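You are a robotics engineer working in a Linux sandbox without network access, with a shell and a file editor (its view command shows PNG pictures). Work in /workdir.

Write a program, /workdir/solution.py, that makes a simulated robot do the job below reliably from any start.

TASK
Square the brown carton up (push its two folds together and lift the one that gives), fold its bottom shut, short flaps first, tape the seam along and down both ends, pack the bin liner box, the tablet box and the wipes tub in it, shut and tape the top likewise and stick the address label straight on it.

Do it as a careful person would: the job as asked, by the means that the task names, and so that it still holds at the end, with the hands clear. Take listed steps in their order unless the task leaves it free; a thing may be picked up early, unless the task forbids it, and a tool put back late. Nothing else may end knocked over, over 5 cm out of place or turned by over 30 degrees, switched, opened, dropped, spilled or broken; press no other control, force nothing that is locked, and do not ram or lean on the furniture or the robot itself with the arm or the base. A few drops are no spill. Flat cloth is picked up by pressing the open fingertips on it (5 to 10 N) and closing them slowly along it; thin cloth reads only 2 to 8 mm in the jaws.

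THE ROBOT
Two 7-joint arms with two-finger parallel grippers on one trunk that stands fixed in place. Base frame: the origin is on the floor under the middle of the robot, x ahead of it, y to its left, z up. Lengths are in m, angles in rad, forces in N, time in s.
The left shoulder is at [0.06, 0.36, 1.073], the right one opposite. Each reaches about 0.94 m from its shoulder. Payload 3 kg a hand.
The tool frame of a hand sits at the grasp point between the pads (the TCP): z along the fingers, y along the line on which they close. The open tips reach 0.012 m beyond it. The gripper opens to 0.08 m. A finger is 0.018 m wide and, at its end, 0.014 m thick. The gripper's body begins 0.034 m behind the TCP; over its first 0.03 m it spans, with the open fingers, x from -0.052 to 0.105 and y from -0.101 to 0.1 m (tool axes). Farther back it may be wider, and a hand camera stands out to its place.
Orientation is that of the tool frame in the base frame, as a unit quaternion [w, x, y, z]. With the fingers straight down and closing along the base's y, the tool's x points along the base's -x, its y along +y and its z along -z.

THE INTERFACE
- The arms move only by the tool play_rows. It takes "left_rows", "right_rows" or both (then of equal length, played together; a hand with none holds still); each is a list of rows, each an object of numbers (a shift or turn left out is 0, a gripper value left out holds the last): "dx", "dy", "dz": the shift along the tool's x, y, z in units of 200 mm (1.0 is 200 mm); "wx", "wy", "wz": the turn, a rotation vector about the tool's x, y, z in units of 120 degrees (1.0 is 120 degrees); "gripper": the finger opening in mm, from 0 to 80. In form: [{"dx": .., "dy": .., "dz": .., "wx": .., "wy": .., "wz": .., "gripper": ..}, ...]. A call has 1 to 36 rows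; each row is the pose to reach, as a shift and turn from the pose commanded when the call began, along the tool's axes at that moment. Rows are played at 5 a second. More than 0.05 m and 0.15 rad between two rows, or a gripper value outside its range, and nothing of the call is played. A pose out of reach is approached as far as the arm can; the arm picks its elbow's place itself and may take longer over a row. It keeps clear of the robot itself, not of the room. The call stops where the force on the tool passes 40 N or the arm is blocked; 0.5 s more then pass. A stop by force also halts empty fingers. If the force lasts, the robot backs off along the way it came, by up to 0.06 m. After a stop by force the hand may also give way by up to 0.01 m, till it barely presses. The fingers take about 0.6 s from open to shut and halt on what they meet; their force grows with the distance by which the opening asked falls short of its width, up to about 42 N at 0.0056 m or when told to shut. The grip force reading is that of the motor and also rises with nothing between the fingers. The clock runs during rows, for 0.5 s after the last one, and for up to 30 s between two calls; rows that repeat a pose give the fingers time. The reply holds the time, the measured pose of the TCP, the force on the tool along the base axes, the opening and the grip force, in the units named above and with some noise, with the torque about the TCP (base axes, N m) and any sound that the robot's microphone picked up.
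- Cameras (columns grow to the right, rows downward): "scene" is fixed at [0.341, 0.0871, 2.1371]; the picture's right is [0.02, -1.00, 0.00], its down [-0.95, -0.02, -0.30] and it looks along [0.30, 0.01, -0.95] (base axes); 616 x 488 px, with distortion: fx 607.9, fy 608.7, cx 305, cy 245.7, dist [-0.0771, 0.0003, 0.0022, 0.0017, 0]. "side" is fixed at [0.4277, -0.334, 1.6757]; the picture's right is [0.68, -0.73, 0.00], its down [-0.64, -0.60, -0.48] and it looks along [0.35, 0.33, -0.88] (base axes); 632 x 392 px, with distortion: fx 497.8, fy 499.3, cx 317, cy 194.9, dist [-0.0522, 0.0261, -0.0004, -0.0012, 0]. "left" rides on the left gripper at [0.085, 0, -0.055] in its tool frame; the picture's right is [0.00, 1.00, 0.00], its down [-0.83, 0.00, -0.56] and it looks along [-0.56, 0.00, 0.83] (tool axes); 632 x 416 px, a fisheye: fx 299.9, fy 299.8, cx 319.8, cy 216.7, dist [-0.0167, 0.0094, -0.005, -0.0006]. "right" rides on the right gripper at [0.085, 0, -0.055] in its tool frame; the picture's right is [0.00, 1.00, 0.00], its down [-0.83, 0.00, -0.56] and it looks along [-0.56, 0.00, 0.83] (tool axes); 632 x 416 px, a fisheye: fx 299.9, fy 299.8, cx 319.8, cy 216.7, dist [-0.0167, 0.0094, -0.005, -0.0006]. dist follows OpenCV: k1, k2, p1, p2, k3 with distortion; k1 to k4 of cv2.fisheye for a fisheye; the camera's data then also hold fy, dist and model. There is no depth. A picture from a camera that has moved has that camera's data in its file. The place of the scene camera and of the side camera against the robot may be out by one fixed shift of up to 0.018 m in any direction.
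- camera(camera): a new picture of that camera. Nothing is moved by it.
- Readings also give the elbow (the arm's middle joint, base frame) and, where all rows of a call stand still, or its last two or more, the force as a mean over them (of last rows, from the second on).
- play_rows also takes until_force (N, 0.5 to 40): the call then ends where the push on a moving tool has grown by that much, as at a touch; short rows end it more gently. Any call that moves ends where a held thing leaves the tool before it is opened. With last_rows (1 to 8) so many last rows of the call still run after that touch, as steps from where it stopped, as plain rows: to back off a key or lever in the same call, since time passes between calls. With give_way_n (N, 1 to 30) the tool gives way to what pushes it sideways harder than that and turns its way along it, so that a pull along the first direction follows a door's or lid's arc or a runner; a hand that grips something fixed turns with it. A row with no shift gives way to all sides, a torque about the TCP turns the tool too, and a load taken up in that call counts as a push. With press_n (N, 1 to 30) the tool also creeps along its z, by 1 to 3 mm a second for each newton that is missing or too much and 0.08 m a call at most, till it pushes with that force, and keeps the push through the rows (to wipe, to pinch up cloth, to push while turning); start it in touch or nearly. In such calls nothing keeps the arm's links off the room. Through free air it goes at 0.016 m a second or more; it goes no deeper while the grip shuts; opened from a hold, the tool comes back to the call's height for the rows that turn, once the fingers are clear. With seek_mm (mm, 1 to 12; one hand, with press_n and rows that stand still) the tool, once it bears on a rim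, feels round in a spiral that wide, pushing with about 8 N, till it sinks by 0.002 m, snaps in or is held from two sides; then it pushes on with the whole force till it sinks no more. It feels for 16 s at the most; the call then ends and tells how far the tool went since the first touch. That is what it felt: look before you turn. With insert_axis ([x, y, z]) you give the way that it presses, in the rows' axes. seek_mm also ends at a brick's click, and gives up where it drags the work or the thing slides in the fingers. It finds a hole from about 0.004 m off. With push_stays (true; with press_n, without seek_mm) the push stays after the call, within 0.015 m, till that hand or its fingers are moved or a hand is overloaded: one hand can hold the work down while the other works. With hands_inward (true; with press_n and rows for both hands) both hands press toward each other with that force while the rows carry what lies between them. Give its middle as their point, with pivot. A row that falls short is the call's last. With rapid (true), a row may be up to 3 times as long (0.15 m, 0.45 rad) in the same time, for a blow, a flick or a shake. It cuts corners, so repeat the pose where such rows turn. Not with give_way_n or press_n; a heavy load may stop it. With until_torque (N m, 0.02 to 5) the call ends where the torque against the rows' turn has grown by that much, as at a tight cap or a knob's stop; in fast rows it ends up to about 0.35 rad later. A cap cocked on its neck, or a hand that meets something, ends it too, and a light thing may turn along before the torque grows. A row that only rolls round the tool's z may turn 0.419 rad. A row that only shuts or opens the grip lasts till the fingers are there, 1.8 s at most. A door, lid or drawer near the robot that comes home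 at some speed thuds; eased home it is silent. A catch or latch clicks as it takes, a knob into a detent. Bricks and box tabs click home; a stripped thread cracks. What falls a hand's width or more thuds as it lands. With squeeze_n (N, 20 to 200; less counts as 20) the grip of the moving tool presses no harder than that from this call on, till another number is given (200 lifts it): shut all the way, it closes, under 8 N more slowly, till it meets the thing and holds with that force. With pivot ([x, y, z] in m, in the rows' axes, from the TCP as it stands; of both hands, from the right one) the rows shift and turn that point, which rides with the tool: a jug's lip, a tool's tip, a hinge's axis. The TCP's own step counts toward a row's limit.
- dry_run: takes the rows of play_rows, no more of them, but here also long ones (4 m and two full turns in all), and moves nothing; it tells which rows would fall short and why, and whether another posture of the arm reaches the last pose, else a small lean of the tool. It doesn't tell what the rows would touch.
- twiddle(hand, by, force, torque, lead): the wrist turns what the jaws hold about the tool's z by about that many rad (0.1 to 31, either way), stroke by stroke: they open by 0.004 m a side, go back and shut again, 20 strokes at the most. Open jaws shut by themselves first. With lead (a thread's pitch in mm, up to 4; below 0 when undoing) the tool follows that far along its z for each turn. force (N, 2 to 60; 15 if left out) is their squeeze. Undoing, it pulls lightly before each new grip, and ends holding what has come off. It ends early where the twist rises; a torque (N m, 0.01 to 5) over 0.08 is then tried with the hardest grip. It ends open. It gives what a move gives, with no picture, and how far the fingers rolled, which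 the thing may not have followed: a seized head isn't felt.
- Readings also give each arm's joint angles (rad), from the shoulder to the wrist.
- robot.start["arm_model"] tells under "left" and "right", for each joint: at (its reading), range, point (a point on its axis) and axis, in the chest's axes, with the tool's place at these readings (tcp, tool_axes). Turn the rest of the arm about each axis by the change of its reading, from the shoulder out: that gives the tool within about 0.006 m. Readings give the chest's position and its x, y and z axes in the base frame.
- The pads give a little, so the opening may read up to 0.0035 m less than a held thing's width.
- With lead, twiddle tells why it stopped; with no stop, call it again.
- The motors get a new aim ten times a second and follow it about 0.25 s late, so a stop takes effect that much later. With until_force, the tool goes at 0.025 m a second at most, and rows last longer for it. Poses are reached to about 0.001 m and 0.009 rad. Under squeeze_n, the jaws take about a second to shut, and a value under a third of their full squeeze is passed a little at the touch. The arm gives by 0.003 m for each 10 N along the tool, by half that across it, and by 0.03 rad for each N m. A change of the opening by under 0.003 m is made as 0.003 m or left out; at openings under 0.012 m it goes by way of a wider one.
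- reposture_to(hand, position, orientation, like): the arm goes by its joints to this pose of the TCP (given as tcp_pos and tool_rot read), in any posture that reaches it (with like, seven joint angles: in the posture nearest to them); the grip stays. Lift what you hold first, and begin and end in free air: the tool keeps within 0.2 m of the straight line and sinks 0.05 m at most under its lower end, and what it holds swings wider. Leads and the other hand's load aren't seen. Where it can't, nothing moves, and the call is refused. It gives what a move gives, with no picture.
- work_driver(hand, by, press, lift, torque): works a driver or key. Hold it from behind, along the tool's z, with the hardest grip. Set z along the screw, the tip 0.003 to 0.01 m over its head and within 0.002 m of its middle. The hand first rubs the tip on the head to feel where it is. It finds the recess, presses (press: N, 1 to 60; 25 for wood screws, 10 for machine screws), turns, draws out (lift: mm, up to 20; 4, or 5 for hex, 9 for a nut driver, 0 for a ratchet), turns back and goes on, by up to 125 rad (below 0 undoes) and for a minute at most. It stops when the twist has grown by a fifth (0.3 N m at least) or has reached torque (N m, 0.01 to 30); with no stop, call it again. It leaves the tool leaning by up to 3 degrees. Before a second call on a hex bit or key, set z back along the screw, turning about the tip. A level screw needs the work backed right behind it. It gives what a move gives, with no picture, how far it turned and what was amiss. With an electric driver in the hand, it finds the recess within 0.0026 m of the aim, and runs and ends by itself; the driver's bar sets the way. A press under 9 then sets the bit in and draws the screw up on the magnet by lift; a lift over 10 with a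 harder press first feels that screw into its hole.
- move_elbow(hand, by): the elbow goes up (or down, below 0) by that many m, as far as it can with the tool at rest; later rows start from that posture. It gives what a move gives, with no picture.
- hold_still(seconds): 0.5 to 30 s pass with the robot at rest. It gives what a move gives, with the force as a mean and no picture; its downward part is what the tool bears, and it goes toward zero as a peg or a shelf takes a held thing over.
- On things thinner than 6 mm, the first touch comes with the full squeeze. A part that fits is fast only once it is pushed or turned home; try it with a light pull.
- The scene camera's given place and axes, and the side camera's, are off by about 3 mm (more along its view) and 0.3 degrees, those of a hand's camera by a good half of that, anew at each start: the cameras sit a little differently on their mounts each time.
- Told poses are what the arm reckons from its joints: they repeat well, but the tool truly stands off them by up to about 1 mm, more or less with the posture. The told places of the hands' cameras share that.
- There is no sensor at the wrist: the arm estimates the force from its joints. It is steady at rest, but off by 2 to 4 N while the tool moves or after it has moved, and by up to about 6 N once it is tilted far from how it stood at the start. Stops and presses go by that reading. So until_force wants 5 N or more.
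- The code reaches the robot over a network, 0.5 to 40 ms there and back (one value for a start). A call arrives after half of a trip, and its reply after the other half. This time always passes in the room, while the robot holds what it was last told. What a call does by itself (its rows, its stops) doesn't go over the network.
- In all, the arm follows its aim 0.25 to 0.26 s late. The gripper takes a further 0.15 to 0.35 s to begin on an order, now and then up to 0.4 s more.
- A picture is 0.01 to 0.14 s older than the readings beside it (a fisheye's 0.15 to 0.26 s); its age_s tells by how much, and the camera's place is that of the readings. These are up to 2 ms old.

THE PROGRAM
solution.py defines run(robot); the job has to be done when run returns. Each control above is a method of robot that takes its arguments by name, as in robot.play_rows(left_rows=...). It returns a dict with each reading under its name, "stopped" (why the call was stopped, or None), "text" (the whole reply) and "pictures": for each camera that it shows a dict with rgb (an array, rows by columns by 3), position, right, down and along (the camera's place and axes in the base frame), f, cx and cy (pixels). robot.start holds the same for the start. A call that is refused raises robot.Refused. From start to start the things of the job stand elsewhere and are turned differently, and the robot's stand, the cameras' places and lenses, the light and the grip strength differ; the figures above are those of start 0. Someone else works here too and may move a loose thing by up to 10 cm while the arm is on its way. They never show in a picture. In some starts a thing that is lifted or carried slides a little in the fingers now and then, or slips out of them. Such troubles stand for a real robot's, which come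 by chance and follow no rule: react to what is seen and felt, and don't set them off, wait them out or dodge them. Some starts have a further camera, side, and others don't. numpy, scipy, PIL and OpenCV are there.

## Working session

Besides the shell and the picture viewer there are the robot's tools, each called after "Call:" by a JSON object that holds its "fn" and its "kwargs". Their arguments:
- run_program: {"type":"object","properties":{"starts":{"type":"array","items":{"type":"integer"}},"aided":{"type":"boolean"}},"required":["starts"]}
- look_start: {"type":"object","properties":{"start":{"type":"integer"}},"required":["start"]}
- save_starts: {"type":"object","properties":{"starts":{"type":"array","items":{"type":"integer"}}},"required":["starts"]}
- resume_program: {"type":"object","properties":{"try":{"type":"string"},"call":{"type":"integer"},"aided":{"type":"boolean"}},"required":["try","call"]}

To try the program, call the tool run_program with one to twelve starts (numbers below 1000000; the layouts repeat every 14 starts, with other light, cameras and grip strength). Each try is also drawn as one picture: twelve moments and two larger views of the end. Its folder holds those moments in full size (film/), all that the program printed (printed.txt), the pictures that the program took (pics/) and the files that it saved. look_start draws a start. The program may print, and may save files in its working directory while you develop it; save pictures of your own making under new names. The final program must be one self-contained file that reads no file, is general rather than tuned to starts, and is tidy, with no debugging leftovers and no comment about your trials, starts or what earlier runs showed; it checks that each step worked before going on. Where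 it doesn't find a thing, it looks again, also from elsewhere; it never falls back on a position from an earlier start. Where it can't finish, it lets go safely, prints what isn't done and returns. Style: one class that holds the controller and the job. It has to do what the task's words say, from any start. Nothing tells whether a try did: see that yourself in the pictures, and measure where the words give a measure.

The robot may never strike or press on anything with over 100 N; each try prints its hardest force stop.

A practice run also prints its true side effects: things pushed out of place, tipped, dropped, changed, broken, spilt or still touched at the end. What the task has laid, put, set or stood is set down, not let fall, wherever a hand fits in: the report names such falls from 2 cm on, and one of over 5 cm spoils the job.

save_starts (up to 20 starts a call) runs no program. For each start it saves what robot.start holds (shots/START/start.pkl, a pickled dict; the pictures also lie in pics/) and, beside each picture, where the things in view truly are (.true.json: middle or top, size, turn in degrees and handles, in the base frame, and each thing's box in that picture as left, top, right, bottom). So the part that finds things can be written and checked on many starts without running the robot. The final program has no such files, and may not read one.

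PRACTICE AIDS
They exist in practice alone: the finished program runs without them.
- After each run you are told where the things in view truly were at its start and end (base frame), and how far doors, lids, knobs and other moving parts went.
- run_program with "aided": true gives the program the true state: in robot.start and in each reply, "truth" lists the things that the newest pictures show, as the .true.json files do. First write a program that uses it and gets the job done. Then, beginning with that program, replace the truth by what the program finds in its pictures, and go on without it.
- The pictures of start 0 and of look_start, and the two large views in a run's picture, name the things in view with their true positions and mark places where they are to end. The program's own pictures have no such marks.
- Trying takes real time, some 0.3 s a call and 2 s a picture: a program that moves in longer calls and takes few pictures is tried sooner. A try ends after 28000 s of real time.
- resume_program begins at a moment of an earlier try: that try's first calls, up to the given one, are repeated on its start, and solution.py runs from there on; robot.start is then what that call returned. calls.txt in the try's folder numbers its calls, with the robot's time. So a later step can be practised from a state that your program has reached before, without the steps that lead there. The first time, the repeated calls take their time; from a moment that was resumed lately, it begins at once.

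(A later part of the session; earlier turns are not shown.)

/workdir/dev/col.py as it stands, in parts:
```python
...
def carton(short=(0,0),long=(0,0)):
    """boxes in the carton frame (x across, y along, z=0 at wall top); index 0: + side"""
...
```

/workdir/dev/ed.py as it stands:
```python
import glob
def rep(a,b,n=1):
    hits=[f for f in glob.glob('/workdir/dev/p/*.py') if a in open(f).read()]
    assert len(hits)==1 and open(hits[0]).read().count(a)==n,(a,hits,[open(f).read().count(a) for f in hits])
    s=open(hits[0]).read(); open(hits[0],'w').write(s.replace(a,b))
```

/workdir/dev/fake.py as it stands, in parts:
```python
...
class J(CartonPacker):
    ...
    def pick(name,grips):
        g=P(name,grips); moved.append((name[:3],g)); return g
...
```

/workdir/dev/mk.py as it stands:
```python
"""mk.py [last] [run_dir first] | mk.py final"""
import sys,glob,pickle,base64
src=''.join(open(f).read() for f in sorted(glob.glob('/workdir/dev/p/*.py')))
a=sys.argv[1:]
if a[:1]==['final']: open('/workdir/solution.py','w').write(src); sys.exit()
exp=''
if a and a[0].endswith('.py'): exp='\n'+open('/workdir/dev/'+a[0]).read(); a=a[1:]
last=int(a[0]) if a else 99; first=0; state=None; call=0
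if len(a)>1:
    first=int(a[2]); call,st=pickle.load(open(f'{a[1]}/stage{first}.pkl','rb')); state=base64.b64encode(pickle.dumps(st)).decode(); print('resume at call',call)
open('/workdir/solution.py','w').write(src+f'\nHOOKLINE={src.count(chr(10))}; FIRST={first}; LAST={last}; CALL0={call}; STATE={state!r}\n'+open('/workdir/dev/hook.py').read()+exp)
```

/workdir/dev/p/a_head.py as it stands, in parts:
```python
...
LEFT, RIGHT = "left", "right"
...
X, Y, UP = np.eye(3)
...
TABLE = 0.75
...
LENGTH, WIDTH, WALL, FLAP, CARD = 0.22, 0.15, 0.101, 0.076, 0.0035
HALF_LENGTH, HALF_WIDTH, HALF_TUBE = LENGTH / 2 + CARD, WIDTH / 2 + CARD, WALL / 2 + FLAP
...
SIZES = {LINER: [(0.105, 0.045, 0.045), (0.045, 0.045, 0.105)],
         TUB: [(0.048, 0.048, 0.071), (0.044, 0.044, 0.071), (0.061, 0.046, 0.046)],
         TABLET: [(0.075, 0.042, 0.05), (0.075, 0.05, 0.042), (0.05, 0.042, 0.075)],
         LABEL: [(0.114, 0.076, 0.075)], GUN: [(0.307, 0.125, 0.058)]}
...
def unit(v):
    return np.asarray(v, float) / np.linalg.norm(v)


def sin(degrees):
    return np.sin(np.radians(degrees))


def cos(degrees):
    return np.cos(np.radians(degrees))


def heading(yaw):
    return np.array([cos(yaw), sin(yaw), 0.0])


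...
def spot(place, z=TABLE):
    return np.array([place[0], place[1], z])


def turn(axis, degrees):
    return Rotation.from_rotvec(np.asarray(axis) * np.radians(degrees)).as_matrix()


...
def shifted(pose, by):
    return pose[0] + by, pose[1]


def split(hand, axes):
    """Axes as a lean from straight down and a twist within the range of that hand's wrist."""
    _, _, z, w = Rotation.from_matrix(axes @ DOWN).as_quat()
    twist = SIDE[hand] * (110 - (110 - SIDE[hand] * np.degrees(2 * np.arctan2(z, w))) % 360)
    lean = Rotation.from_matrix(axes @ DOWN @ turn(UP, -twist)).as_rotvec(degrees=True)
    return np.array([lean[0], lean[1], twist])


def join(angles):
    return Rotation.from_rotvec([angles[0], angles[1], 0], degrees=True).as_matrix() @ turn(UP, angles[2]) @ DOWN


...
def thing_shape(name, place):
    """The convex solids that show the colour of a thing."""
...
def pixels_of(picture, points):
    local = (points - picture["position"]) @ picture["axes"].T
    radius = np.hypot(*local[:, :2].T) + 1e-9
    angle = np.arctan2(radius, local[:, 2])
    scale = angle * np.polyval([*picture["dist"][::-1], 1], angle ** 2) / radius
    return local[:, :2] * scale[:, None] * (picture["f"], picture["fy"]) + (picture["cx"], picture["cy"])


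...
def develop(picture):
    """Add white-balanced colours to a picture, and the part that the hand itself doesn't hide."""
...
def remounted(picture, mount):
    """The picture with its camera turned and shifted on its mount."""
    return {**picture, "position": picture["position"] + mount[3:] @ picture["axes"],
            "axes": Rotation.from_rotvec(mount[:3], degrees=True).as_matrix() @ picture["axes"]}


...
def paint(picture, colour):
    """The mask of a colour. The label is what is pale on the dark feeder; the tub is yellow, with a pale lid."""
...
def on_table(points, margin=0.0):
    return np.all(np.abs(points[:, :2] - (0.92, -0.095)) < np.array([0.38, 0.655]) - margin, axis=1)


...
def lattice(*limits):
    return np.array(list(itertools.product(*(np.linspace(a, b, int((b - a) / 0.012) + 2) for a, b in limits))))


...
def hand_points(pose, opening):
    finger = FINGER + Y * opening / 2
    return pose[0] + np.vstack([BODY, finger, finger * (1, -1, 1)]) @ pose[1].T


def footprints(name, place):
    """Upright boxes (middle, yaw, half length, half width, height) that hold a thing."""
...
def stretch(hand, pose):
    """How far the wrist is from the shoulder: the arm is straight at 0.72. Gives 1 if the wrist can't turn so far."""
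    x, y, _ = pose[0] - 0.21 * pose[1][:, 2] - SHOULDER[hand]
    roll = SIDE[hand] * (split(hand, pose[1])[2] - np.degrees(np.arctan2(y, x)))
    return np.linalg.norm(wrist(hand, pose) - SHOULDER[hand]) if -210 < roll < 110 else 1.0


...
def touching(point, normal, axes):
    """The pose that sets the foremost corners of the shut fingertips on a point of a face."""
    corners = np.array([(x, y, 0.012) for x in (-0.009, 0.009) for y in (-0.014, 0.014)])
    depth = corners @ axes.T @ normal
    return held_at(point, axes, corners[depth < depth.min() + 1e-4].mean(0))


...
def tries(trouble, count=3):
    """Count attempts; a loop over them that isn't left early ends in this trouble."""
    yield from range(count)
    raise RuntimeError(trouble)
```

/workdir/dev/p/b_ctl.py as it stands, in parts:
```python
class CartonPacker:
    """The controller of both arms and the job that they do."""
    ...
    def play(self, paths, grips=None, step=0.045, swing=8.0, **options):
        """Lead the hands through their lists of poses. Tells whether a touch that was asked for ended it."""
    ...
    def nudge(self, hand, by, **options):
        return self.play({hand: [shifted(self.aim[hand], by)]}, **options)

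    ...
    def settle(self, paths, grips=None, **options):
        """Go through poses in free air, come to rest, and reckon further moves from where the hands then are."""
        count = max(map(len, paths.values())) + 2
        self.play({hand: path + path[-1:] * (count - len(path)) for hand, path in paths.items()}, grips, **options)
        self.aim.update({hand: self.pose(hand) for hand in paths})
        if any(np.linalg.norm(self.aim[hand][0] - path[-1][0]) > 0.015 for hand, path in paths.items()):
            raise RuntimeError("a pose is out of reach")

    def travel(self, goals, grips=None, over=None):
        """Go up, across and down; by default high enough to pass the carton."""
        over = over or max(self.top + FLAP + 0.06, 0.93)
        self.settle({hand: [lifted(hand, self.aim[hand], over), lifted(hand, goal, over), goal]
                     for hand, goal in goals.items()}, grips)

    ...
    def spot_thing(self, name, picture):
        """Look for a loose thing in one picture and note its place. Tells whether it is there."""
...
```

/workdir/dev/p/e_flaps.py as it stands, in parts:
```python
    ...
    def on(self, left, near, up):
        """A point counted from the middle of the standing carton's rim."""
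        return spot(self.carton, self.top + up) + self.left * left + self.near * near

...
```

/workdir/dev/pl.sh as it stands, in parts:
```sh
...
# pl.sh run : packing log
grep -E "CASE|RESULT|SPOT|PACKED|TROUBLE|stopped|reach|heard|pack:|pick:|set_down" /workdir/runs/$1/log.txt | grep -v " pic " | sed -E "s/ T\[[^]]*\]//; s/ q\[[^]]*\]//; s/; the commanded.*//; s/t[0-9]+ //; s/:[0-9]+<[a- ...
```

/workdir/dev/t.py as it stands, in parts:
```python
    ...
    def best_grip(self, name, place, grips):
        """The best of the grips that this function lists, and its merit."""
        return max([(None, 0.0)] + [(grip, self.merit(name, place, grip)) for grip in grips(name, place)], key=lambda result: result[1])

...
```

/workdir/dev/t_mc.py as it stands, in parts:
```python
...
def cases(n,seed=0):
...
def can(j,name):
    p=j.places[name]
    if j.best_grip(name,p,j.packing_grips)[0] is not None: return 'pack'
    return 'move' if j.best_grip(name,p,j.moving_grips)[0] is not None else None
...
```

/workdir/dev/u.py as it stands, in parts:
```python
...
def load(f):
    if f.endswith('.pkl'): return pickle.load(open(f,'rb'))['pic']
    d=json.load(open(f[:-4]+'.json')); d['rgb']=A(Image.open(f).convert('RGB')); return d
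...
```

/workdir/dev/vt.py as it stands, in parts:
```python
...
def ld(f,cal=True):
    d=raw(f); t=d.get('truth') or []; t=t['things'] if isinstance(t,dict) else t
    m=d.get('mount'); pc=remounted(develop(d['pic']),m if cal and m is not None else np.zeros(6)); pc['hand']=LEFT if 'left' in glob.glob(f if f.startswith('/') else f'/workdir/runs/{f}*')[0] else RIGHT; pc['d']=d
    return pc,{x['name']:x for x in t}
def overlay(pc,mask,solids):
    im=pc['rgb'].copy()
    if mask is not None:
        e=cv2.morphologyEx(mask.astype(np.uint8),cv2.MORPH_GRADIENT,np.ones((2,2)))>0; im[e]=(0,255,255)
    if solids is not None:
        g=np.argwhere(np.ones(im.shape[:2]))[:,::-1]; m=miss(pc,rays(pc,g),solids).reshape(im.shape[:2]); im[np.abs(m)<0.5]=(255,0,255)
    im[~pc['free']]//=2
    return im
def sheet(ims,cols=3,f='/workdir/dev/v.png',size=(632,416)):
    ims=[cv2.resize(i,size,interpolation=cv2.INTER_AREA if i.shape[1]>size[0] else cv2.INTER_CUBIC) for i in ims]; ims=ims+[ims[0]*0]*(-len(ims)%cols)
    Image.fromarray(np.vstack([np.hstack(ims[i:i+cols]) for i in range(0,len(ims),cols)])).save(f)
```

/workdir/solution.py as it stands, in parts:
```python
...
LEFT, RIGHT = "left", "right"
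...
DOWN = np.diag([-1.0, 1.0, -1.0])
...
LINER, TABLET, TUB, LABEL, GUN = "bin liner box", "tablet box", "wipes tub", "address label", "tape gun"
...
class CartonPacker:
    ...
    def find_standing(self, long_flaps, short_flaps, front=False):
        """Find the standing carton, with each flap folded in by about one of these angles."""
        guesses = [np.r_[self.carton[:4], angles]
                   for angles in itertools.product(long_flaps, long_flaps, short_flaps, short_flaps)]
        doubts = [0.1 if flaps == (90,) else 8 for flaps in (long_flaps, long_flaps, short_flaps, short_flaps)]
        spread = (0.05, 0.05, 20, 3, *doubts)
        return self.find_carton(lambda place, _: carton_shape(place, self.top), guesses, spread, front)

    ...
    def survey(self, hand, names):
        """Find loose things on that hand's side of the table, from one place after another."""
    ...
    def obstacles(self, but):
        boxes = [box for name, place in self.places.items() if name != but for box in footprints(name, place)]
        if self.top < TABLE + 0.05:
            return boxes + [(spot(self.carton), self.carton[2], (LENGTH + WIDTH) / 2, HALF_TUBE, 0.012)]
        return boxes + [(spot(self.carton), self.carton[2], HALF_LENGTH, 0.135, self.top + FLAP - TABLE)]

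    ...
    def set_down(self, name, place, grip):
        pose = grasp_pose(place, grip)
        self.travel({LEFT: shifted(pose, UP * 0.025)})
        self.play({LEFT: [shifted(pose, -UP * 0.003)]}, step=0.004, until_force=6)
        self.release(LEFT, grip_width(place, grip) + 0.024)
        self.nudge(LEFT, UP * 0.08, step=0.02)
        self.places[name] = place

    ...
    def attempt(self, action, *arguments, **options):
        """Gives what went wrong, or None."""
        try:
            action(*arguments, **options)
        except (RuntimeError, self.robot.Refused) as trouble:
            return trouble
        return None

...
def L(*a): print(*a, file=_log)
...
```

```bash
cd /workdir/dev; cat x_goods.py | head -30; cat > e1.py <<'E'
from ed import rep
rep('''        local = (points - middle) @ turn(UP, yaw)
        beyond = np.column_stack([np.abs(local[:, :2]), local[:, 2]]) - (half_length, half_width, height)
''','''        beyond = np.abs((points - middle) @ turn(UP, yaw)) - half_sizes
''')
rep('''    for middle, yaw, half_length, half_width, height in boxes:
''','''    for middle, yaw, *half_sizes in boxes:
''')
rep('''        local[:, 2] = np.abs(local[:, 2])
''','')
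rep('''def room(points, boxes):
''','''def outline(place):
    """Points all over the foot of a thing."""
    return spot(place) + lattice(*((-size / 2, size / 2) for size in place[3:5]), (0, 0)) @ turn(UP, -place[2])


def room(points, boxes):
''')
rep('''        outline = lattice(*((-size / 2, size / 2) for size in now[3:5]), (0, 0))
''','')
rep('''room(outline @ turn(UP, -yaw) + spot(place), boxes)''','''room(outline(place), boxes)''')
rep('''    def obstacles(self, but):
        boxes = [box for name, place in self.places.items() if name != but for box in footprints(name, place)]
        if self.top < TABLE + 0.05:
            return boxes + [(spot(self.carton), self.carton[2], (LENGTH + WIDTH) / 2, HALF_TUBE, 0.012)]
        return boxes + [(spot(self.carton), self.carton[2], HALF_LENGTH, 0.135, self.top + FLAP - TABLE)]
''','''    def obstacles(self, but, from_above=True):
        """Boxes round all things but one. For a hand that comes from above, the room under a flap is taken too."""
        boxes = [box for name, place in self.places.items() if name != but for box in footprints(name, place)]
        middle, yaw, height = spot(self.carton), self.carton[2], self.top + FLAP - TABLE
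        if self.top < TABLE + 0.05:
            return boxes + [(middle, yaw, (LENGTH + WIDTH) / 2, HALF_TUBE, 0.012)]
        if from_above:
            return boxes + [(middle, yaw, HALF_LENGTH, 0.135, height)]
        return boxes + [(middle, yaw, HALF_LENGTH, HALF_WIDTH, height)] + [
            (self.on(0, 0, FLAP), yaw, LENGTH / 2, HALF_WIDTH + out * sin(42), FLAP - out * cos(42))
            for out in np.linspace(0, FLAP, 6)]
''')
rep('''    def move_aside(self, name):
        """Move a thing to a free place, and stand it as it should stand if it has fallen over."""
        grip = self.pick(name, self.moving_grips)
        if grip is None:
            raise RuntimeError(f"there is no room to take the {name}")
''','''    def plan_drag(self, name):
        """The way to draw a thing to where it can be gripped, and the pose that has the fingertips on its top."""
        def worth_of_way(way):
            space = min(room(outline(place) + way * share, boxes) for share in (0.25, 0.5, 1))
            if space < min(room(outline(place), boxes), 0.003) or not on_table(outline(place) + way, 0.03).all():
                return -1.0
            return self.best_grip(name, place + np.r_[way, 0, 0, 0], self.moving_grips)[1] / (0.2 + np.linalg.norm(way))

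        def worth_of_pose(pose):
            if max(stretch(LEFT, shifted(pose, by)) for by in (UP * 0.012, way + UP * 0.15)) > 0.717:
                return -1.0
            points = hand_points(pose, 0)
            space = min(*(room(points + by, boxes) for by in (0, UP * 0.012, way / 2)), points[:, 2].min() - TABLE,
                        room(points + way, self.obstacles(name)), 0.015)
            return space / (1 + np.linalg.norm(split(LEFT, pose[1])[:2]) / 60)

        place, boxes = self.places[name], self.obstacles(name, from_above=False)
        way = max((heading(yaw) * far for far in (0.04, 0.07, 0.1) for yaw in range(0, 360, 30)), key=worth_of_way)
        pose = max(fingertips_on(spot(place, TABLE + place[5]) - unit(way) * 0.008), key=worth_of_pose)
        if min(worth_of_way(way), worth_of_pose(pose)) <= 0:
            raise RuntimeError(f"the {name} lies out of reach")
        return way, pose

    def drag_free(self, name):
        way, pose = self.plan_drag(name)
        self.travel({LEFT: shifted(pose, way + UP * 0.012)}, {LEFT: 0})
        self.settle({LEFT: [shifted(pose, UP * 0.012)]}, step=0.02)
        self.handled.add(name)
        self.nudge(LEFT, -UP * 0.025, step=0.003, until_force=5)
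        self.play({LEFT: [shifted(self.aim[LEFT], by - UP * 0.002) for by in (0, way)]}, step=0.008)
        self.nudge(LEFT, UP * 0.05)
        self.places[name][:2] += way[:2]

    def move_aside(self, name):
        """Move a thing to a free place, and stand it as it should stand if it has fallen over."""
        for _ in tries(f"there is no room to take the {name}", 4):
            grip = self.pick(name, self.moving_grips)
            if grip is not None:
                break
            self.drag_free(name)
''')
rep('''def backstop_pose(''','''def fingertips_on(point):
    """Poses in many attitudes that set the shut fingertips down on a point."""
    leans = range(-45, 46, 15)
    return [touching(point, UP, join(angles)) for angles in itertools.product(leans, leans, range(0, 360, 30))]


def backstop_pose(''')
rep('''        poses = [(touching(top, UP, join(angles)), worth) for top, worth in tops
                 for angles in itertools.product(range(-45, 46, 15), range(-45, 46, 15), range(0, 360, 30))]
''','''        poses = [(pose, worth) for top, worth in tops for pose in fingertips_on(top)]
''')
E
python3 e1.py; cat > t_mc2.py <<'E'
from t_mc import *
import time
C=collections.Counter()
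for j,name,mode in cases(int(sys.argv[1]),int(sys.argv[2])):
    if can(j,name): continue
    p=j.places[name]; t=time.time()
    try:
        way,pose=j.plan_drag(name); c='drag'
        o=f'{np.round(way[:2],2)} {np.round(split(LEFT,pose[1]))}'
    except RuntimeError: c='no'; o=''
    C[mode,c]+=1
    if c=='no' or len(sys.argv)>3: print(c,name,mode,np.round(p[:3]*[1e3,1e3,1]),p[3:],'rel',round(p[1]-j.carton[1],3),o,round(time.time()-t,1))
print(sorted(C.items()))
E
python3 t_mc2.py 400 0 v | sed 's/np.str_//g'
```

```text
def experiment(job):
    self = job
    self.find_standing((-42,), (0,))
    self.travel({RIGHT: (np.array([0.6, -0.42, 1.05]), DOWN)})
    L('=== stage 20 CASE tip tub')
    grip = self.pick(TUB, self.packing_grips); p = self.places[TUB]
    self.play({LEFT: [grasp_pose(p + [0, 0.05, 0, 0, 0, 0.03], (grip[0], 60, 0, 0, 0.007))]})
    self.attempt(self.release, LEFT, 0.08); self.wait(2); self.let_go()
    L('=== stage 20 CASE drop liner')
    for _ in range(3):
        grip = self.pick(LINER, self.packing_grips)
        if grip: break
        self.move_aside(LINER)
    above = self.packing_pose(LINER, 0.2); beside = shifted(above, self.left * 0.22)
    self.settle({LEFT: [lifted(LEFT, self.aim[LEFT], beside[0][2]), beside, above, above, self.packing_pose(LINER, 0.13)]})
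    self.attempt(self.release, LEFT, 0.08); self.wait(2); self.let_go()
    for k in range(4):
        t = self.attempt(self.pack_goods); L('RESULT', t)
        if t is None: break
        self.let_go()
    self.is_packed(TUB)
drag bin liner box fell [743. 264.  65.] [0.045 0.045 0.105] rel 0.325 [-0.02  0.03] [0. 0. 0.] 2.6
no tablet box moved [989. 153. -68.] [0.075 0.042 0.05 ] rel 0.214  1.4
no wipes tub way [666.  60.  23.] [0.048 0.048 0.071] rel 0.118  6.9
drag wipes tub way [648. 102. -13.] [0.048 0.048 0.071] rel 0.163 [0.   0.04] [-45.  -0. -90.] 8.8
no bin liner box way [664.  78. -65.] [0.045 0.045 0.105] rel 0.173  2.5
no tablet box moved [975. 240.  16.] [0.075 0.042 0.05 ] rel 0.3  1.6
drag tablet box way [724.  69. -77.] [0.075 0.042 0.05 ] rel 0.13 [0.05 0.09] [-45. -45. -90.] 3.4
drag tablet box way [773. 127.  60.] [0.05  0.042 0.075] rel 0.188 [-0.06  0.03] [ -15.   15. -120.] 1.9
drag bin liner box way [693. 118. -20.] [0.105 0.045 0.045] rel 0.177 [0.  0.1] [-15.  -0. -90.] 6.0
drag bin liner box way [706.  53.  38.] [0.045 0.045 0.105] rel 0.148 [-0.05  0.09] [-45.  -0. -90.] 2.3
drag tablet box way [653. 139. -67.] [0.075 0.042 0.05 ] rel 0.184 [-0.02  0.03] [-30.  -0. -90.] 4.3
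drag tablet box way [920. 108.  26.] [0.075 0.042 0.05 ] rel 0.17 [-0.09  0.05] [ -15.  -45. -120.] 1.7
drag tablet box way [771.  80. -65.] [0.075 0.042 0.05 ] rel 0.181 [0.   0.04] [ -30.   15. -150.] 3.4
drag bin liner box moved [692. 341. -47.] [0.105 0.045 0.045] rel 0.401 [-0.05  0.09] [ 0.  0. 30.] 3.9
drag wipes tub way [664.  81.  46.] [0.044 0.044 0.071] rel 0.142 [0.   0.07] [ -45.   45. -120.] 7.4
drag bin liner box way [686. 119.  35.] [0.105 0.045 0.045] rel 0.18 [0.09 0.05] [-30.  -0. -90.] 6.2
drag bin liner box way [670.  78.  -3.] [0.105 0.045 0.045] rel 0.139 [0.  0.1] [-45.  -0. -90.] 5.3
drag tablet box moved [879.  70. -45.] [0.075 0.042 0.05 ] rel 0.131 [-0.05  0.09] [-30. -30.  90.] 2.2
drag tablet box way [695. 107. -37.] [0.075 0.042 0.05 ] rel 0.168 [0.05 0.09] [-30.  -0. -90.] 4.7
drag wipes tub way [621.  61. -75.] [0.044 0.044 0.071] rel 0.156 [0.04 0.06] [-45.  -0. -90.] 7.3
no wipes tub way [677.  65.  -3.] [0.048 0.048 0.071] rel 0.112  7.5
drag bin liner box way [641.  89. -62.] [0.105 0.045 0.045] rel 0.15 [0.   0.07] [ -30.   45. -120.] 4.3
drag tablet box way [726.  68.  39.] [0.075 0.042 0.05 ] rel 0.129 [0.05 0.09] [-45. -45. -90.] 3.8
drag bin liner box way [628. 115.  47.] [0.105 0.045 0.045] rel 0.161 [0.05 0.09] [-45. -30. -90.] 6.1
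no tablet box way [599. 153.   3.] [0.05  0.042 0.075] rel 0.213  2.9
drag wipes tub way [668.  87.  -9.] [0.048 0.048 0.071] rel 0.148 [0.04 0.06] [ -45.   45. -120.] 10.1
drag bin liner box way [673. 148.  11.] [0.105 0.045 0.045] rel 0.209 [0.   0.04] [  0.   0. -90.] 6.5
no wipes tub way [650.  23. -42.] [0.048 0.048 0.071] rel 0.118  7.2
drag wipes tub way [656.  62. -43.] [0.048 0.048 0.071] rel 0.158 [0.04 0.06] [-45.  -0. -90.] 9.2
drag tablet box way [680.  70.  44.] [0.075 0.042 0.05 ] rel 0.131 [0.05 0.09] [-45. -45. -90.] 4.3
drag tablet box way [727. 153.  84.] [0.05  0.042 0.075] rel 0.214 [-0.   -0.04] [ -30.    0. -120.] 2.5
no tablet box way [673.  51.  -3.] [0.075 0.042 0.05 ] rel 0.112  4.5
drag wipes tub way [645.  76.  77.] [0.061 0.046 0.046] rel 0.136 [-0.02  0.03] [-45.  30. -90.] 2.5
drag bin liner box way [686. 107.  28.] [0.105 0.045 0.045] rel 0.168 [0.05 0.09] [ -30.   30. -120.] 7.0
drag bin liner box way [645.  83.  76.] [0.105 0.045 0.045] rel 0.144 [0.04 0.06] [-45.  -0. -90.] 6.0
drag bin liner box way [727. 116.  -2.] [0.105 0.045 0.045] rel 0.174 [0.  0.1] [-30. -30. -60.] 7.4
drag tablet box way [663. 354. -12.] [0.05  0.042 0.075] rel 0.414 [0.   0.04] [0. 0. 0.] 3.0
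drag bin liner box way [669.  89. -51.] [0.105 0.045 0.045] rel 0.184 [0.04 0.06] [-15.  -0. -90.] 4.9
drag wipes tub way [657.  58. -72.] [0.048 0.048 0.071] rel 0.153 [0.04 0.06] [-45.  -0. -90.] 8.7
drag bin liner box moved [739. 307. -80.] [0.105 0.045 0.045] rel 0.368 [-0.05  0.09] [0. 0. 0.] 6.0
drag tablet box way [662. 101.  28.] [0.075 0.042 0.05 ] rel 0.161 [0.05 0.09] [-45.  15. -90.] 4.1
drag tablet box moved [889. 194. -84.] [0.075 0.042 0.05 ] rel 0.295 [-0.09 -0.05] [ 15. -30. -60.] 1.9
drag tablet box way [737.  68.  49.] [0.075 0.042 0.05 ] rel 0.129 [0.05 0.09] [-45. -45. -90.] 3.7
drag tablet box fell [920. 176.  24.] [0.075 0.042 0.05 ] rel 0.238 [-0.1  0. ] [-15. -30.  90.] 1.9
drag tablet box way [659.  50.  87.] [0.075 0.05  0.042] rel 0.144 [0.04 0.06] [-45.  15. -90.] 4.2
drag bin liner box fell [748. 294. -11.] [0.105 0.045 0.045] rel 0.354 [-0.05 -0.09] [ 15. -30. -60.] 4.3
drag tablet box way [730.  71. -75.] [0.075 0.042 0.05 ] rel 0.172 [0.02 0.03] [-30.  -0. -90.] 4.0
drag bin liner box way [663. 141.  26.] [0.105 0.045 0.045] rel 0.202 [0.04 0.06] [  0.   0. -90.] 7.4
drag wipes tub way [684.  46. -24.] [0.048 0.048 0.071] rel 0.147 [0.04 0.06] [-45.  -0. -90.] 8.0
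drag bin liner box way [671.  48.  47.] [0.105 0.045 0.045] rel 0.143 [0.05 0.09] [-45.  15. -90.] 5.5
drag bin liner box way [713. 292. -56.] [0.105 0.045 0.045] rel 0.353 [0.   0.07] [0. 0. 0.] 4.2
drag bin liner box way [650.  96. -41.] [0.105 0.045 0.045] rel 0.156 [0.05 0.09] [-45.  15. -90.] 4.2
drag tablet box way [661. 119.  33.] [0.075 0.042 0.05 ] rel 0.164 [0.  0.1] [-45. -15. -90.] 3.9
drag tablet box way [674.  97. -33.] [0.075 0.042 0.05 ] rel 0.143 [0.  0.1] [-45. -15. -90.] 4.1
[((('fell'), 'drag'), 3), ((('moved'), 'drag'), 4), ((('moved'), 'no'), 2), ((('way'), 'drag'), 39), ((('way'), 'no'), 6)]
```

```bash
cd /workdir/dev; cat > x_drag.py <<'E'
def experiment(job):
    self = job
    self.find_standing((-42,), (0,))
    self.travel({RIGHT: (np.array([0.6, -0.42, 1.05]), DOWN)})
    self.places.pop(LINER); self.handled.add(TABLET)
    self.survey(LEFT, [TABLET, TUB])
    L('=== CASE stuck tablet'); L('RESULT', self.attempt(self.move_aside, TABLET))
    for name in (TUB, TABLET):
        L('=== CASE put under flap', name)
        grip = self.pick(name, self.moving_grips); p = self.places[name].copy(); p[:2] = 0.67, self.carton[1] + 0.23
        self.set_down(name, p, grip)
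        way = -Y * 0.095; pose = touching(spot(p, TABLE + p[5]) + Y * 0.008, UP, join([-45, 0, -90]))
        self.travel({LEFT: shifted(pose, UP * 0.012)}, {LEFT: 0})
        self.nudge(LEFT, -UP * 0.025, step=0.003, until_force=5)
        self.play({LEFT: [shifted(self.aim[LEFT], by - UP * 0.002) for by in (0, way)]}, step=0.008)
        self.nudge(LEFT, UP * 0.012); self.nudge(LEFT, -way, step=0.02)
        self.survey(LEFT, [name])
        L('=== CASE out again', name); L('RESULT', self.attempt(self.move_aside, name))
E
python3 mk.py x_drag.py 12 ../runs/086_start113 12; sed -i 's/CALL0=241/CALL0=294/' ../solution.py; sed -n 292,296p ../runs/086_start113/calls.txt
```

```text
resume at call 241
292 701.2 s play_rows
293 702.1 s reposture_to
294 703.0 s reposture_to
295 707.1 s play_rows
296 707.1 s camera
```

Call:
{"fn": "resume_program", "kwargs": {"try": "086_start113", "call": 294, "aided": true}}

```text
start 113: the program crashed; ended at 884 s after 74 calls; force stops 0; side effects: parcel tablets is still touched; picture: runs/087_start113/film.png
truly, at the start (base frame, m): brown carton middle [0.74, 0.025, 0.752], turned -90.0 degrees; bin liner box middle [0.655, 0.329, 0.772], turned 119.0 degrees; brown carton inside top [0.695, 0.025, 0.828], turned -90.0 degrees; tablet box middle [0.798, 0.194, 0.775], turned -126.0 degrees; wipes tub middle [0.719, 0.227, 0.785], turned 177.0 degrees; address label middle [0.875, 0.31, 0.825], turned -90.0 degrees; brown carton back bottom flap middle [0.651, -0.125, 0.761], turned to 0.0 degrees (shut 90.0, open 0.0); brown carton back wall middle [0.74, -0.125, 0.761], turned to 178.0 degrees (shut 90.0, open 0.0); red tape gun middle [0.749, -0.386, 0.779], turned 10.0 degrees; brown carton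 back top flap middle [0.829, -0.125, 0.761], turned to 0.0 degrees (shut 90.0, open 0.0); brown carton front bottom flap middle [0.651, 0.025, 0.752], turned to 0.0 degrees (shut 90.0, open 0.0); brown carton left bottom flap middle [0.655, 0.06, 0.758], turned to 0.0 degrees (shut 90.0, open 0.0); brown carton left wall middle [0.74, 0.06, 0.758], turned to 2.0 degrees (shut 90.0, open 0.0); brown carton front top flap middle [0.829, 0.025, 0.752], turned to 0.0 degrees (shut 90.0, open 0.0); brown carton left top flap middle [0.825, 0.06, 0.758], turned to 0.0 degrees (shut 90.0, open 0.0)
truly, at the end (base frame, m): brown carton middle [0.661, -0.184, 0.802], turned 179.0 degrees; bin liner box middle [0.597, -0.118, 0.78], turned -90.0 degrees; brown carton inside top [0.662, -0.107, 0.758], turned 179.0 degrees; tablet box middle [0.675, 0.123, 0.846], turned -120.0 degrees; wipes tub middle [0.673, 0.102, 0.786], turned 177.0 degrees; address label middle [0.875, 0.31, 0.825], turned -90.0 degrees; brown carton back top flap middle [0.661, -0.005, 0.882], turned to -41.8 degrees (shut 90.0, open 0.0); brown carton back wall middle [0.661, -0.03, 0.802], turned to 90.7 degrees (shut 90.0, open 0.0); brown carton back bottom flap middle [0.66, -0.068, 0.752], turned to 90.0 degrees (shut 90.0, open 0.0); brown carton left bottom flap middle [0.734, -0.108, 0.755], turned to 89.7 degrees (shut 90.0, open 0.0); brown carton left wall middle [0.773, -0.108, 0.802], turned to 89.3 degrees (shut 90.0, open 0.0); brown carton left top flap middle [0.772, -0.108, 0.887], turned to 0.4 degrees (shut 90.0, open 0.0); brown carton right bottom flap middle [0.587, -0.106, 0.755], turned to 89.7 degrees (shut 90.0, open 0.0); brown carton right wall middle [0.549, -0.106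, 0.802], turned to 89.3 degrees (shut 90.0, open 0.0); brown carton right top flap middle [0.55, -0.106, 0.887], turned to 0.9 degrees (shut 90.0, open 0.0); brown carton front top flap middle [0.661, -0.21, 0.881], turned to -42.7 degrees (shut 90.0, open 0.0)
truly, parts that move: brown carton back bottom flap turns from 90 (shut) to 0 (open) degrees: 0 at the start, -73.6 to 90.3 on the way, 90 at the end; brown carton back wall turns from 90 (shut) to 0 (open) degrees: 178 at the start, 46.3 to 178 on the way, 90.7 at the end; brown carton back top flap turns from 90 (shut) to 0 (open) degrees: 0 at the start, -74.3 to 9.2 on the way, -41.8 at the end; brown carton front bottom flap turns from 90 (shut) to 0 (open) degrees: 0 at the start, -74 to 90.3 on the way, 90.1 at the end; brown carton left bottom flap turns from 90 (shut) to 0 (open) degrees: 0 at the start, -0.9 to 106.7 on the way, 89.7 at the end; brown carton left wall turns from 90 (shut) to 0 (open) degrees: 2 at the start, 2 to 133.7 on the way, 89.3 at the end; brown carton front top flap turns from 90 (shut) to 0 (open) degrees: 0 at the start, -74.5 to 2.5 on the way, -42.7 at the end; brown carton left top flap turns from 90 (shut) to 0 (open) degrees: 0 at the start, 0 to 0.4 on the way, 0.4 at the end
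The carton is packed, taped and labelled.
Traceback (most recent call last):
  File "solution.py", line 1667, in run
    if 'experiment' in globals(): experiment(job)
                                  ~~~~~~~~~~^^^^^
  File "solution.py", line 1680, in experiment
    self.set_down(name, p, grip)
    ~~~~~~~~~~~~~^^^^^^^^^^^^^^^
  File "solution.py", line 820, in set_down
    self.travel({LEFT: shifted(pose, UP * 0.025)})
    ~~~~~~~~~~~^^^^^^^^^^^^^^^^^^^^^^^^^^^^^^^^^^^
  File "solution.py", line 602, in travel
    self.settle({hand: [lifted(hand, self.aim[hand], over), lifted(hand, goal, over), goal]
    ~~~~~~~~~~~^^^^^^^^^^^^^^^^^^^^^^^^^^^^^^^^^^^^^^^^^^^^^^^^^^^^^^^^^^^^^^^^^^^^^^^^^^^^
  File "solution.py", line 597, in settle
    raise RuntimeError("a pose is out of reach")
RuntimeError: a pose is out of reach
```

```bash
cd /workdir/dev; grep -E "CASE|RESULT|SPOT|TROUBLE|stopped|reach|heard|drag_free|experiment|set_down|\|l" ../runs/087_start113/log.txt | grep -v " pic " | grep -v "travel:.*<\(survey\|find\)" | sed -E "s/ T\[[^]]*\]//; s/ q\[[^]]*\]//; s/; the commanded.*//; s/t[0-9]+ //; s/:[0-9]+<[a-z_<>]+:[0-9]+//; s/ +/ /g; s/the force on the tool changed by as much as was asked/touch/; s/ sc [0-9.]+//" | cut -c1-120
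```

```text
 SPOT tablet box True [ 0.7812 0.2041 51.3817 0.075 0.042 0.05 ] err [-0.8 0.1] 0.4 z0.775 tilt 0
 SPOT wipes tub True [0.7166 0.2263 0. 0.048 0.048 0.071 ] err [-2.4 -0.7] 3.0 z0.785 tilt 0
=== CASE stuck tablet
301 travel |l [750 150 824] F[0.9 0.3 2.4] w0.0 g13
302 drag_free |l [785 211 824] F[-0.4 1.7 0.7] w0.0 g13
303 drag_free |l [785 212 812] F[0.7 1.7 1.9] w0.0 g13
 >> stopped in row 7 (left hand): touch
304 drag_free |l [751 150 812] F[0.3 2.7 4.8] w0.0 g13
305 drag_free |l [750 150 859] F[0.5 0.0 1.5] w0.0 g14
306 travel |l [746 143 872] F[-0.7 0.7 0.9] w79.9 g0
 SPOT tablet box True [ 0.7478 0.1462 51.0871 0.075 0.042 0.05 ] err [-2.2 -0.8] 0.1 z0.775 tilt 0
308 pick |l [748 146 846] F[0.9 0.7 0.1] w66.0 g0
309 pick |l [748 146 802] F[2.1 -0.5 2.2] w66.0 g0
310 jaws |l [748 146 802] F[1.9 0.7 2.0] w41.6 g21
311 pick |l [747 146 921] F[1.3 -0.9 0.2] w41.6 g21
312 travel |l [630 305 826] F[0.2 0.6 0.7] w41.6 g21
313 set_down |l [630 304 802] F[-0.3 1.8 0.5] w41.6 g21
 >> stopped in row 7 (left hand): touch
314 jaws |l [631 304 802] F[-0.1 1.8 0.8] w65.7 g0
315 set_down |l [630 304 881] F[-0.1 0.6 1.5] w65.7 g0
RESULT None
=== CASE put under flap wipes tub
316 travel |l [716 227 886] F[0.7 0.8 1.7] w79.9 g0
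 SPOT wipes tub True [0.7156 0.2267 0. 0.048 0.048 0.071 ] err [-3.4 -0.3] 3.0 z0.785 tilt 0
318 pick:794 |l [715 227 861] F[2.7 1.0 2.2] w71.6 g0
319 pick:796 |l [716 226 816] F[0.7 1.5 2.0] w71.6 g0
320 jaws |l [716 227 816] F[0.7 1.4 2.0] w47.5 g21
321 pick:799 |l [715 227 936] F[1.4 0.7 -0.8] w47.5 g21
322 travel |l [670 124 841] F[0.6 -0.7 -0.8] w47.5 g22
323 set_down:821 |l [670 125 816] F[0.9 0.6 1.5] w47.5 g21
 >> stopped in row 8 (left hand): touch
324 jaws |l [670 125 816] F[0.7 0.6 1.5] w72.3 g0
325 set_down:823 |l [670 126 896] F[0.1 -0.8 0.8] w72.3 g0
326 travel:602 |l [670 135 847] F[-0.3 -0.3 0.4] w0.0 g16
327 |l [670 135 836] F[-0.7 0.6 0.8] w0.0 g17
 >> stopped in row 7 (left hand): touch
328 |l [670 42 836] F[-0.7 1.0 8.1] w0.0 g16
329 |l [670 40 845] F[0.8 -1.3 0.9] w0.0 g17
330 |l [669 135 846] F[-0.9 1.4 2.4] w0.0 g16
 SPOT wipes tub True [0.6718 0.0327 0. 0.048 0.048 0.071 ] err [-2.2 0.7] 3.0 z0.785 tilt 0
=== CASE out again wipes tub
333 travel |l [669 108 849] F[-0.4 -0.1 -0.9] w0.0 g16
334 drag_free |l [668 36 849] F[-2.5 0.0 -1.2] w0.0 g17
335 drag_free |l [668 36 836] F[-0.8 0.3 0.4] w0.0 g17
 >> stopped in row 7 (left hand): touch
336 drag_free |l [668 105 836] F[-1.7 -1.1 3.4] w0.0 g16
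337 drag_free |l [667 107 884] F[-0.2 -0.1 -0.5] w0.0 g16
338 travel |l [671 102 885] F[-1.1 -0.5 1.0] w79.5 g0
 SPOT wipes tub False [0.6718 0.1027 0. 0.048 0.048 0.071 ] err [-1.2 1.7] 3.0 z0.785 tilt 0
 SPOT wipes tub True [0.6716 0.1014 0. 0.048 0.048 0.071 ] err [-1.4 0.4] 3.0 z0.785 tilt 0
342 travel |l [672 102 885] F[0.4 -0.5 0.0] w79.5 g0
 SPOT wipes tub False [0.6716 0.1014 0. 0.048 0.048 0.071 ] err [-1.4 0.4] 3.0 z0.785 tilt 0
 SPOT wipes tub True [0.6715 0.101 0. 0.048 0.048 0.071 ] err [-1.5 0.0] 3.0 z0.785 tilt 0
346 travel |l [672 102 885] F[-0.6 0.9 1.2] w79.5 g0
 SPOT wipes tub False [0.6715 0.101 0. 0.048 0.048 0.071 ] err [-1.5 0.0] 3.0 z0.785 tilt 0
 SPOT wipes tub True [0.6712 0.1003 0. 0.048 0.048 0.071 ] err [-1.8 -0.7] 3.0 z0.785 tilt 0
350 travel |l [671 100 886] F[0.7 0.5 1.2] w79.5 g0
 SPOT wipes tub False [0.6712 0.1003 0. 0.048 0.048 0.071 ] err [-1.8 -0.7] 3.0 z0.785 tilt 0
 SPOT wipes tub True [0.671 0.1008 0. 0.048 0.048 0.071 ] err [-2.0 -0.2] 3.0 z0.785 tilt 0
354 travel |l [673 101 887] F[0.8 0.6 2.2] w79.5 g0
 SPOT wipes tub False [0.671 0.1008 0. 0.048 0.048 0.071 ] err [-2.0 -0.2] 3.0 z0.785 tilt 0
 SPOT wipes tub True [0.6715 0.1016 0. 0.048 0.048 0.071 ] err [-1.5 0.6] 3.0 z0.785 tilt 0
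358 travel |l [674 102 887] F[2.3 -0.1 1.2] w79.5 g0
 SPOT wipes tub False [0.6715 0.1016 0. 0.048 0.048 0.071 ] err [-1.5 0.6] 3.0 z0.785 tilt 0
 SPOT wipes tub True [0.671 0.1013 0. 0.048 0.048 0.071 ] err [-2.0 0.3] 3.0 z0.785 tilt 0
RESULT the wipes tub can't be picked up
=== CASE put under flap tablet box
362 travel |l [630 304 865] F[0.7 0.0 1.7] w79.5 g0
 SPOT tablet box True [ 0.6303 0.3059 59.9965 0.075 0.042 0.05 ] err [-0.7 -0.1] -0.0 z0.775 tilt 0
364 pick:794 |l [631 306 840] F[0.3 0.7 0.5] w65.7 g0
365 pick:796 |l [630 306 795] F[-0.8 0.2 2.7] w65.7 g0
366 jaws |l [630 306 795] F[-0.5 0.0 2.8] w41.9 g21
367 pick:799 |l [631 305 915] F[1.6 -0.7 -0.5] w41.9 g21
368 travel |l [675 122 836] F[3.0 -0.7 26.6] w41.9 g21
```

```bash
cd /workdir/dev; cat vt.py | head -30; cat > t.py <<'E'
from vt import *
d=pickle.load(open('/workdir/runs/087_start113/c339_left.pkl','rb'))
pc=dict(d['pic']); pc['rgb']=cv2.imdecode(d['png'],1); p={**remounted(develop(pc),d['mount']),'hand':'left'}
out=[]
for col in ('tub','yellow'):
    m=paint(p,col); im=p['rgb'][...,::-1].copy()
    cv2.drawContours(im,cv2.findContours(m.astype(np.uint8),cv2.RETR_EXTERNAL,cv2.CHAIN_APPROX_NONE)[0],-1,(0,0,255),1)
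    for s in thing_shape(TUB,np.r_[.673,.101,0,SIZES[TUB][0]]): cv2.polylines(im,[cv2.convexHull(np.int32(pixels_of(p,s)))],True,(0,255,0),1)
    out.append(im)
cv2.imwrite('v.png',np.hstack(out))
E
python3 t.py
```

```text
import sys,pickle,glob,time,json; sys.path.insert(0,'/workdir/dev')
exec(''.join(open(f).read() for f in sorted(glob.glob('/workdir/dev/p/*.py'))))
from PIL import Image
np.set_printoptions(precision=4, suppress=True, linewidth=200)
def raw(f):
    d=pickle.load(open(glob.glob(f if f.startswith('/') else f'/workdir/runs/{f}*')[0],'rb'))
    if 'png' in d: d['pic']['rgb']=cv2.imdecode(d['png'],1)
    return d
def ld(f,cal=True):
    d=raw(f); t=d.get('truth') or []; t=t['things'] if isinstance(t,dict) else t
    m=d.get('mount'); pc=remounted(develop(d['pic']),m if cal and m is not None else np.zeros(6)); pc['hand']=LEFT if 'left' in glob.glob(f if f.startswith('/') else f'/workdir/runs/{f}*')[0] else RIGHT; pc['d']=d
    return pc,{x['name']:x for x in t}
def overlay(pc,mask,solids):
    im=pc['rgb'].copy()
    if mask is not None:
        e=cv2.morphologyEx(mask.astype(np.uint8),cv2.MORPH_GRADIENT,np.ones((2,2)))>0; im[e]=(0,255,255)
    if solids is not None:
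        g=np.argwhere(np.ones(im.shape[:2]))[:,::-1]; m=miss(pc,rays(pc,g),solids).reshape(im.shape[:2]); im[np.abs(m)<0.5]=(255,0,255)
    im[~pc['free']]//=2
    return im
def sheet(ims,cols=3,f='/workdir/dev/v.png',size=(632,416)):
    ims=[cv2.resize(i,size,interpolation=cv2.INTER_AREA if i.shape[1]>size[0] else cv2.INTER_CUBIC) for i in ims]; ims=ims+[ims[0]*0]*(-len(ims)%cols)
    Image.fromarray(np.vstack([np.hstack(ims[i:i+cols]) for i in range(0,len(ims),cols)])).save(f)
```

View /workdir/dev/v.png

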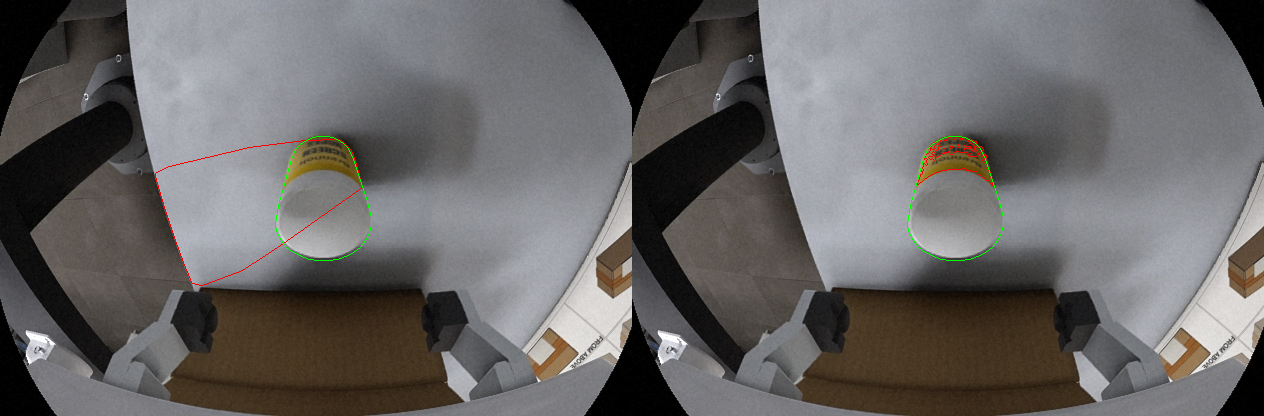

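```bash
cd /workdir/dev; for n in "wipes tub" "tablet box" "bin liner box" "address label" "tape gun"; do echo "$n: $(cat ../runs/07[6-9]_*/log.txt ../runs/08[0-6]_*/log.txt | grep -c "SPOT $n True") ok, $(cat ../runs/07[6-9]_*/log.txt ../runs/08[0-6]_*/log.txt | grep -c "SPOT $n False") not"; done; grep -H "SPOT wipes tub False" ../runs/07[6-9]_*/log.txt ../runs/08[0-6]_*/log.txt | sed -E 's/.*runs\///; s/\/log.txt//; s/\[[^]]*\] sc/ sc/' | cut -c1-110 | head -20; cat ../runs/07[6-9]_*/log.txt ../runs/08[0-6]_*/log.txt | grep "SPOT wipes tub True" | sed -E 's/.* sc ([0-9.]+) err \[([^]]*)\].*/\1 \2/' | grep -v SPOT | python3 -c "
import sys,numpy as np
a=np.array([[float(x) for x in l.split()] for l in sys.stdin]); e=np.hypot(a[:,1],a[:,2]); print(len(a),np.percentile(e,[50,90,97,100]))"; cat t_tub.py | head -30
```

```text
wipes tub: 136 ok, 3 not
tablet box: 146 ok, 1 not
bin liner box: 114 ok, 0 not
address label: 90 ok, 0 not
tape gun: 287 ok, 0 not
084_start90:   SPOT wipes tub False None sc 0.00
084_start90:   SPOT wipes tub False None sc 0.00
086_start114:   SPOT wipes tub False  sc 0.62 err [-2.2 0.6] 81.0 z0.785 tilt 0
136 [ 2.19772492  3.59858402  4.2058548  33.42528983]
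from vt import *
import re,types
class R: start={}
def job():
    j=CartonPacker.__new__(CartonPacker); j.places={}; j.lifted={TUB}; return j
n=0
for run in sys.argv[1:]:
    L=open(f'../runs/{run}/log.txt').read().split('\n')
    for i,l in enumerate(L):
        if 'SPOT wipes' in l and n<int(__import__('os').environ.get('N',14)):
            k=max(x for x in range(i) if ' pic ' in L[x]); c=int(L[k].split()[0])
            pc,T=ld(f'{run}/c{c:03d}'); j=job(); r=j.spot_thing(TUB,pc); t=T.get('wipes tub'); n+=1
            print(run,c,r,j.places.get(TUB), t and (t['centre'],t['tilt']))
```

```bash
cd /workdir/dev; cat > t_tub2.py <<'E'
"""Dataset of tub looks; evaluates spot_thing on it."""
from vt import *
import re,os
def items():
    for f in sorted(glob.glob('/workdir/runs/0[5-9][0-9]_*/log.txt')):
        run=f.split('/')[-2]; L=open(f).read().split('\n')
        for i,l in enumerate(L):
            if 'SPOT wipes' in l:
                k=max(x for x in range(i) if ' pic ' in L[x]); c=int(L[k].split()[0])
                g=glob.glob(f'/workdir/runs/{run}/c{c:03d}_*')
                if g: yield run,c,g[0]
def ev(it):
    run,c,f=it
    pc,T=ld(f); t=T.get('wipes tub'); d=pc['d']
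    if not t: return None
    j=CartonPacker.__new__(CartonPacker); j.places=dict(d.get('places') or {}); j.handled={TUB} if t['tilt']>20 else set()
    if TUB in j.places and len(j.places[TUB])!=6: j.places.pop(TUB)
    r=j.spot_thing(TUB,pc)
    e=np.linalg.norm(j.places[TUB][:2]-t['centre'][:2])*1e3 if r else -1
    return run,c,round(e,1),t['tilt'],round(np.linalg.norm(pc['position']-t['centre']),2),f
if __name__=='__main__':
    from multiprocessing import Pool
    R=[r for r in Pool(2).map(ev,list(items())) if r]
    e=np.array([r[2] for r in R]); print(len(R),'missed',(e<0).sum(),'over6',(e>6).sum(),np.percentile(e[e>=0],[50,90,97]))
    bad=[r for r in R if r[2]<0 or r[2]>6]
    for r in bad: print(*r[:5])
    ims=[]
    for r in bad[:20]:
        pc,T=ld(r[5]); u,v=pixels_of(pc,np.array([T['wipes tub']['centre']]))[0].astype(int); im=overlay(pc,paint(pc,'tub'),None); s=int(22/r[4])
        ims.append(cv2.copyMakeBorder(im,300,300,300,300,0)[v+300-s:v+300+s,u+300-s:u+300+s])
    if ims: sheet(ims,7,size=(180,180))
E
time python3 t_tub2.py
```

```text
333 missed 18 over6 25 [2.3   4.36  7.616]
070_start47 276 7.8 89 0.17
071_start7 333 10.7 89 0.18
073_start51 30 8.1 89 0.17
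073_start51 32 6.5 89 0.38
073_start51 34 -1 89 0.31
073_start51 40 7.4 89 0.3
073_start51 339 6.5 89 0.38
073_start51 341 -1 89 0.32
073_start51 347 7.4 89 0.3
073_start51 365 7.2 89 0.38
073_start51 367 -1 89 0.31
073_start51 373 7.2 89 0.3
073_start51 389 8.0 89 0.17
073_start51 391 6.8 89 0.38
073_start51 393 -1 89 0.31
073_start51 399 6.8 89 0.3
073_start51 417 7.3 89 0.38
073_start51 419 -1 89 0.32
073_start51 425 7.1 89 0.3
073_start51 441 8.3 89 0.17
073_start51 445 -1 89 0.32
073_start51 453 7.5 89 0.38
073_start51 455 -1 89 0.31
073_start51 461 7.3 89 0.3
073_start51 479 7.7 89 0.38
073_start51 481 -1 89 0.31
073_start51 487 6.8 89 0.3
073_start51 503 8.3 89 0.17
073_start51 505 6.7 89 0.38
073_start51 507 -1 89 0.31
073_start51 513 7.3 89 0.3
080_start83 344 10.1 89 0.2
080_start83 346 7.8 89 0.17
080_start88 318 33.4 0 0.22
084_start90 11 -1 0 0.37
084_start90 13 -1 0 0.3
086_start114 285 -1 0 0.19
087_start113 339 -1 0 0.18
087_start113 343 -1 0 0.18
087_start113 347 -1 0 0.18
087_start113 351 -1 0 0.18
087_start113 355 -1 0 0.18
087_start113 359 -1 0 0.18
real	1m3.768s
user	2m2.081s
sys	0m1.738s
```

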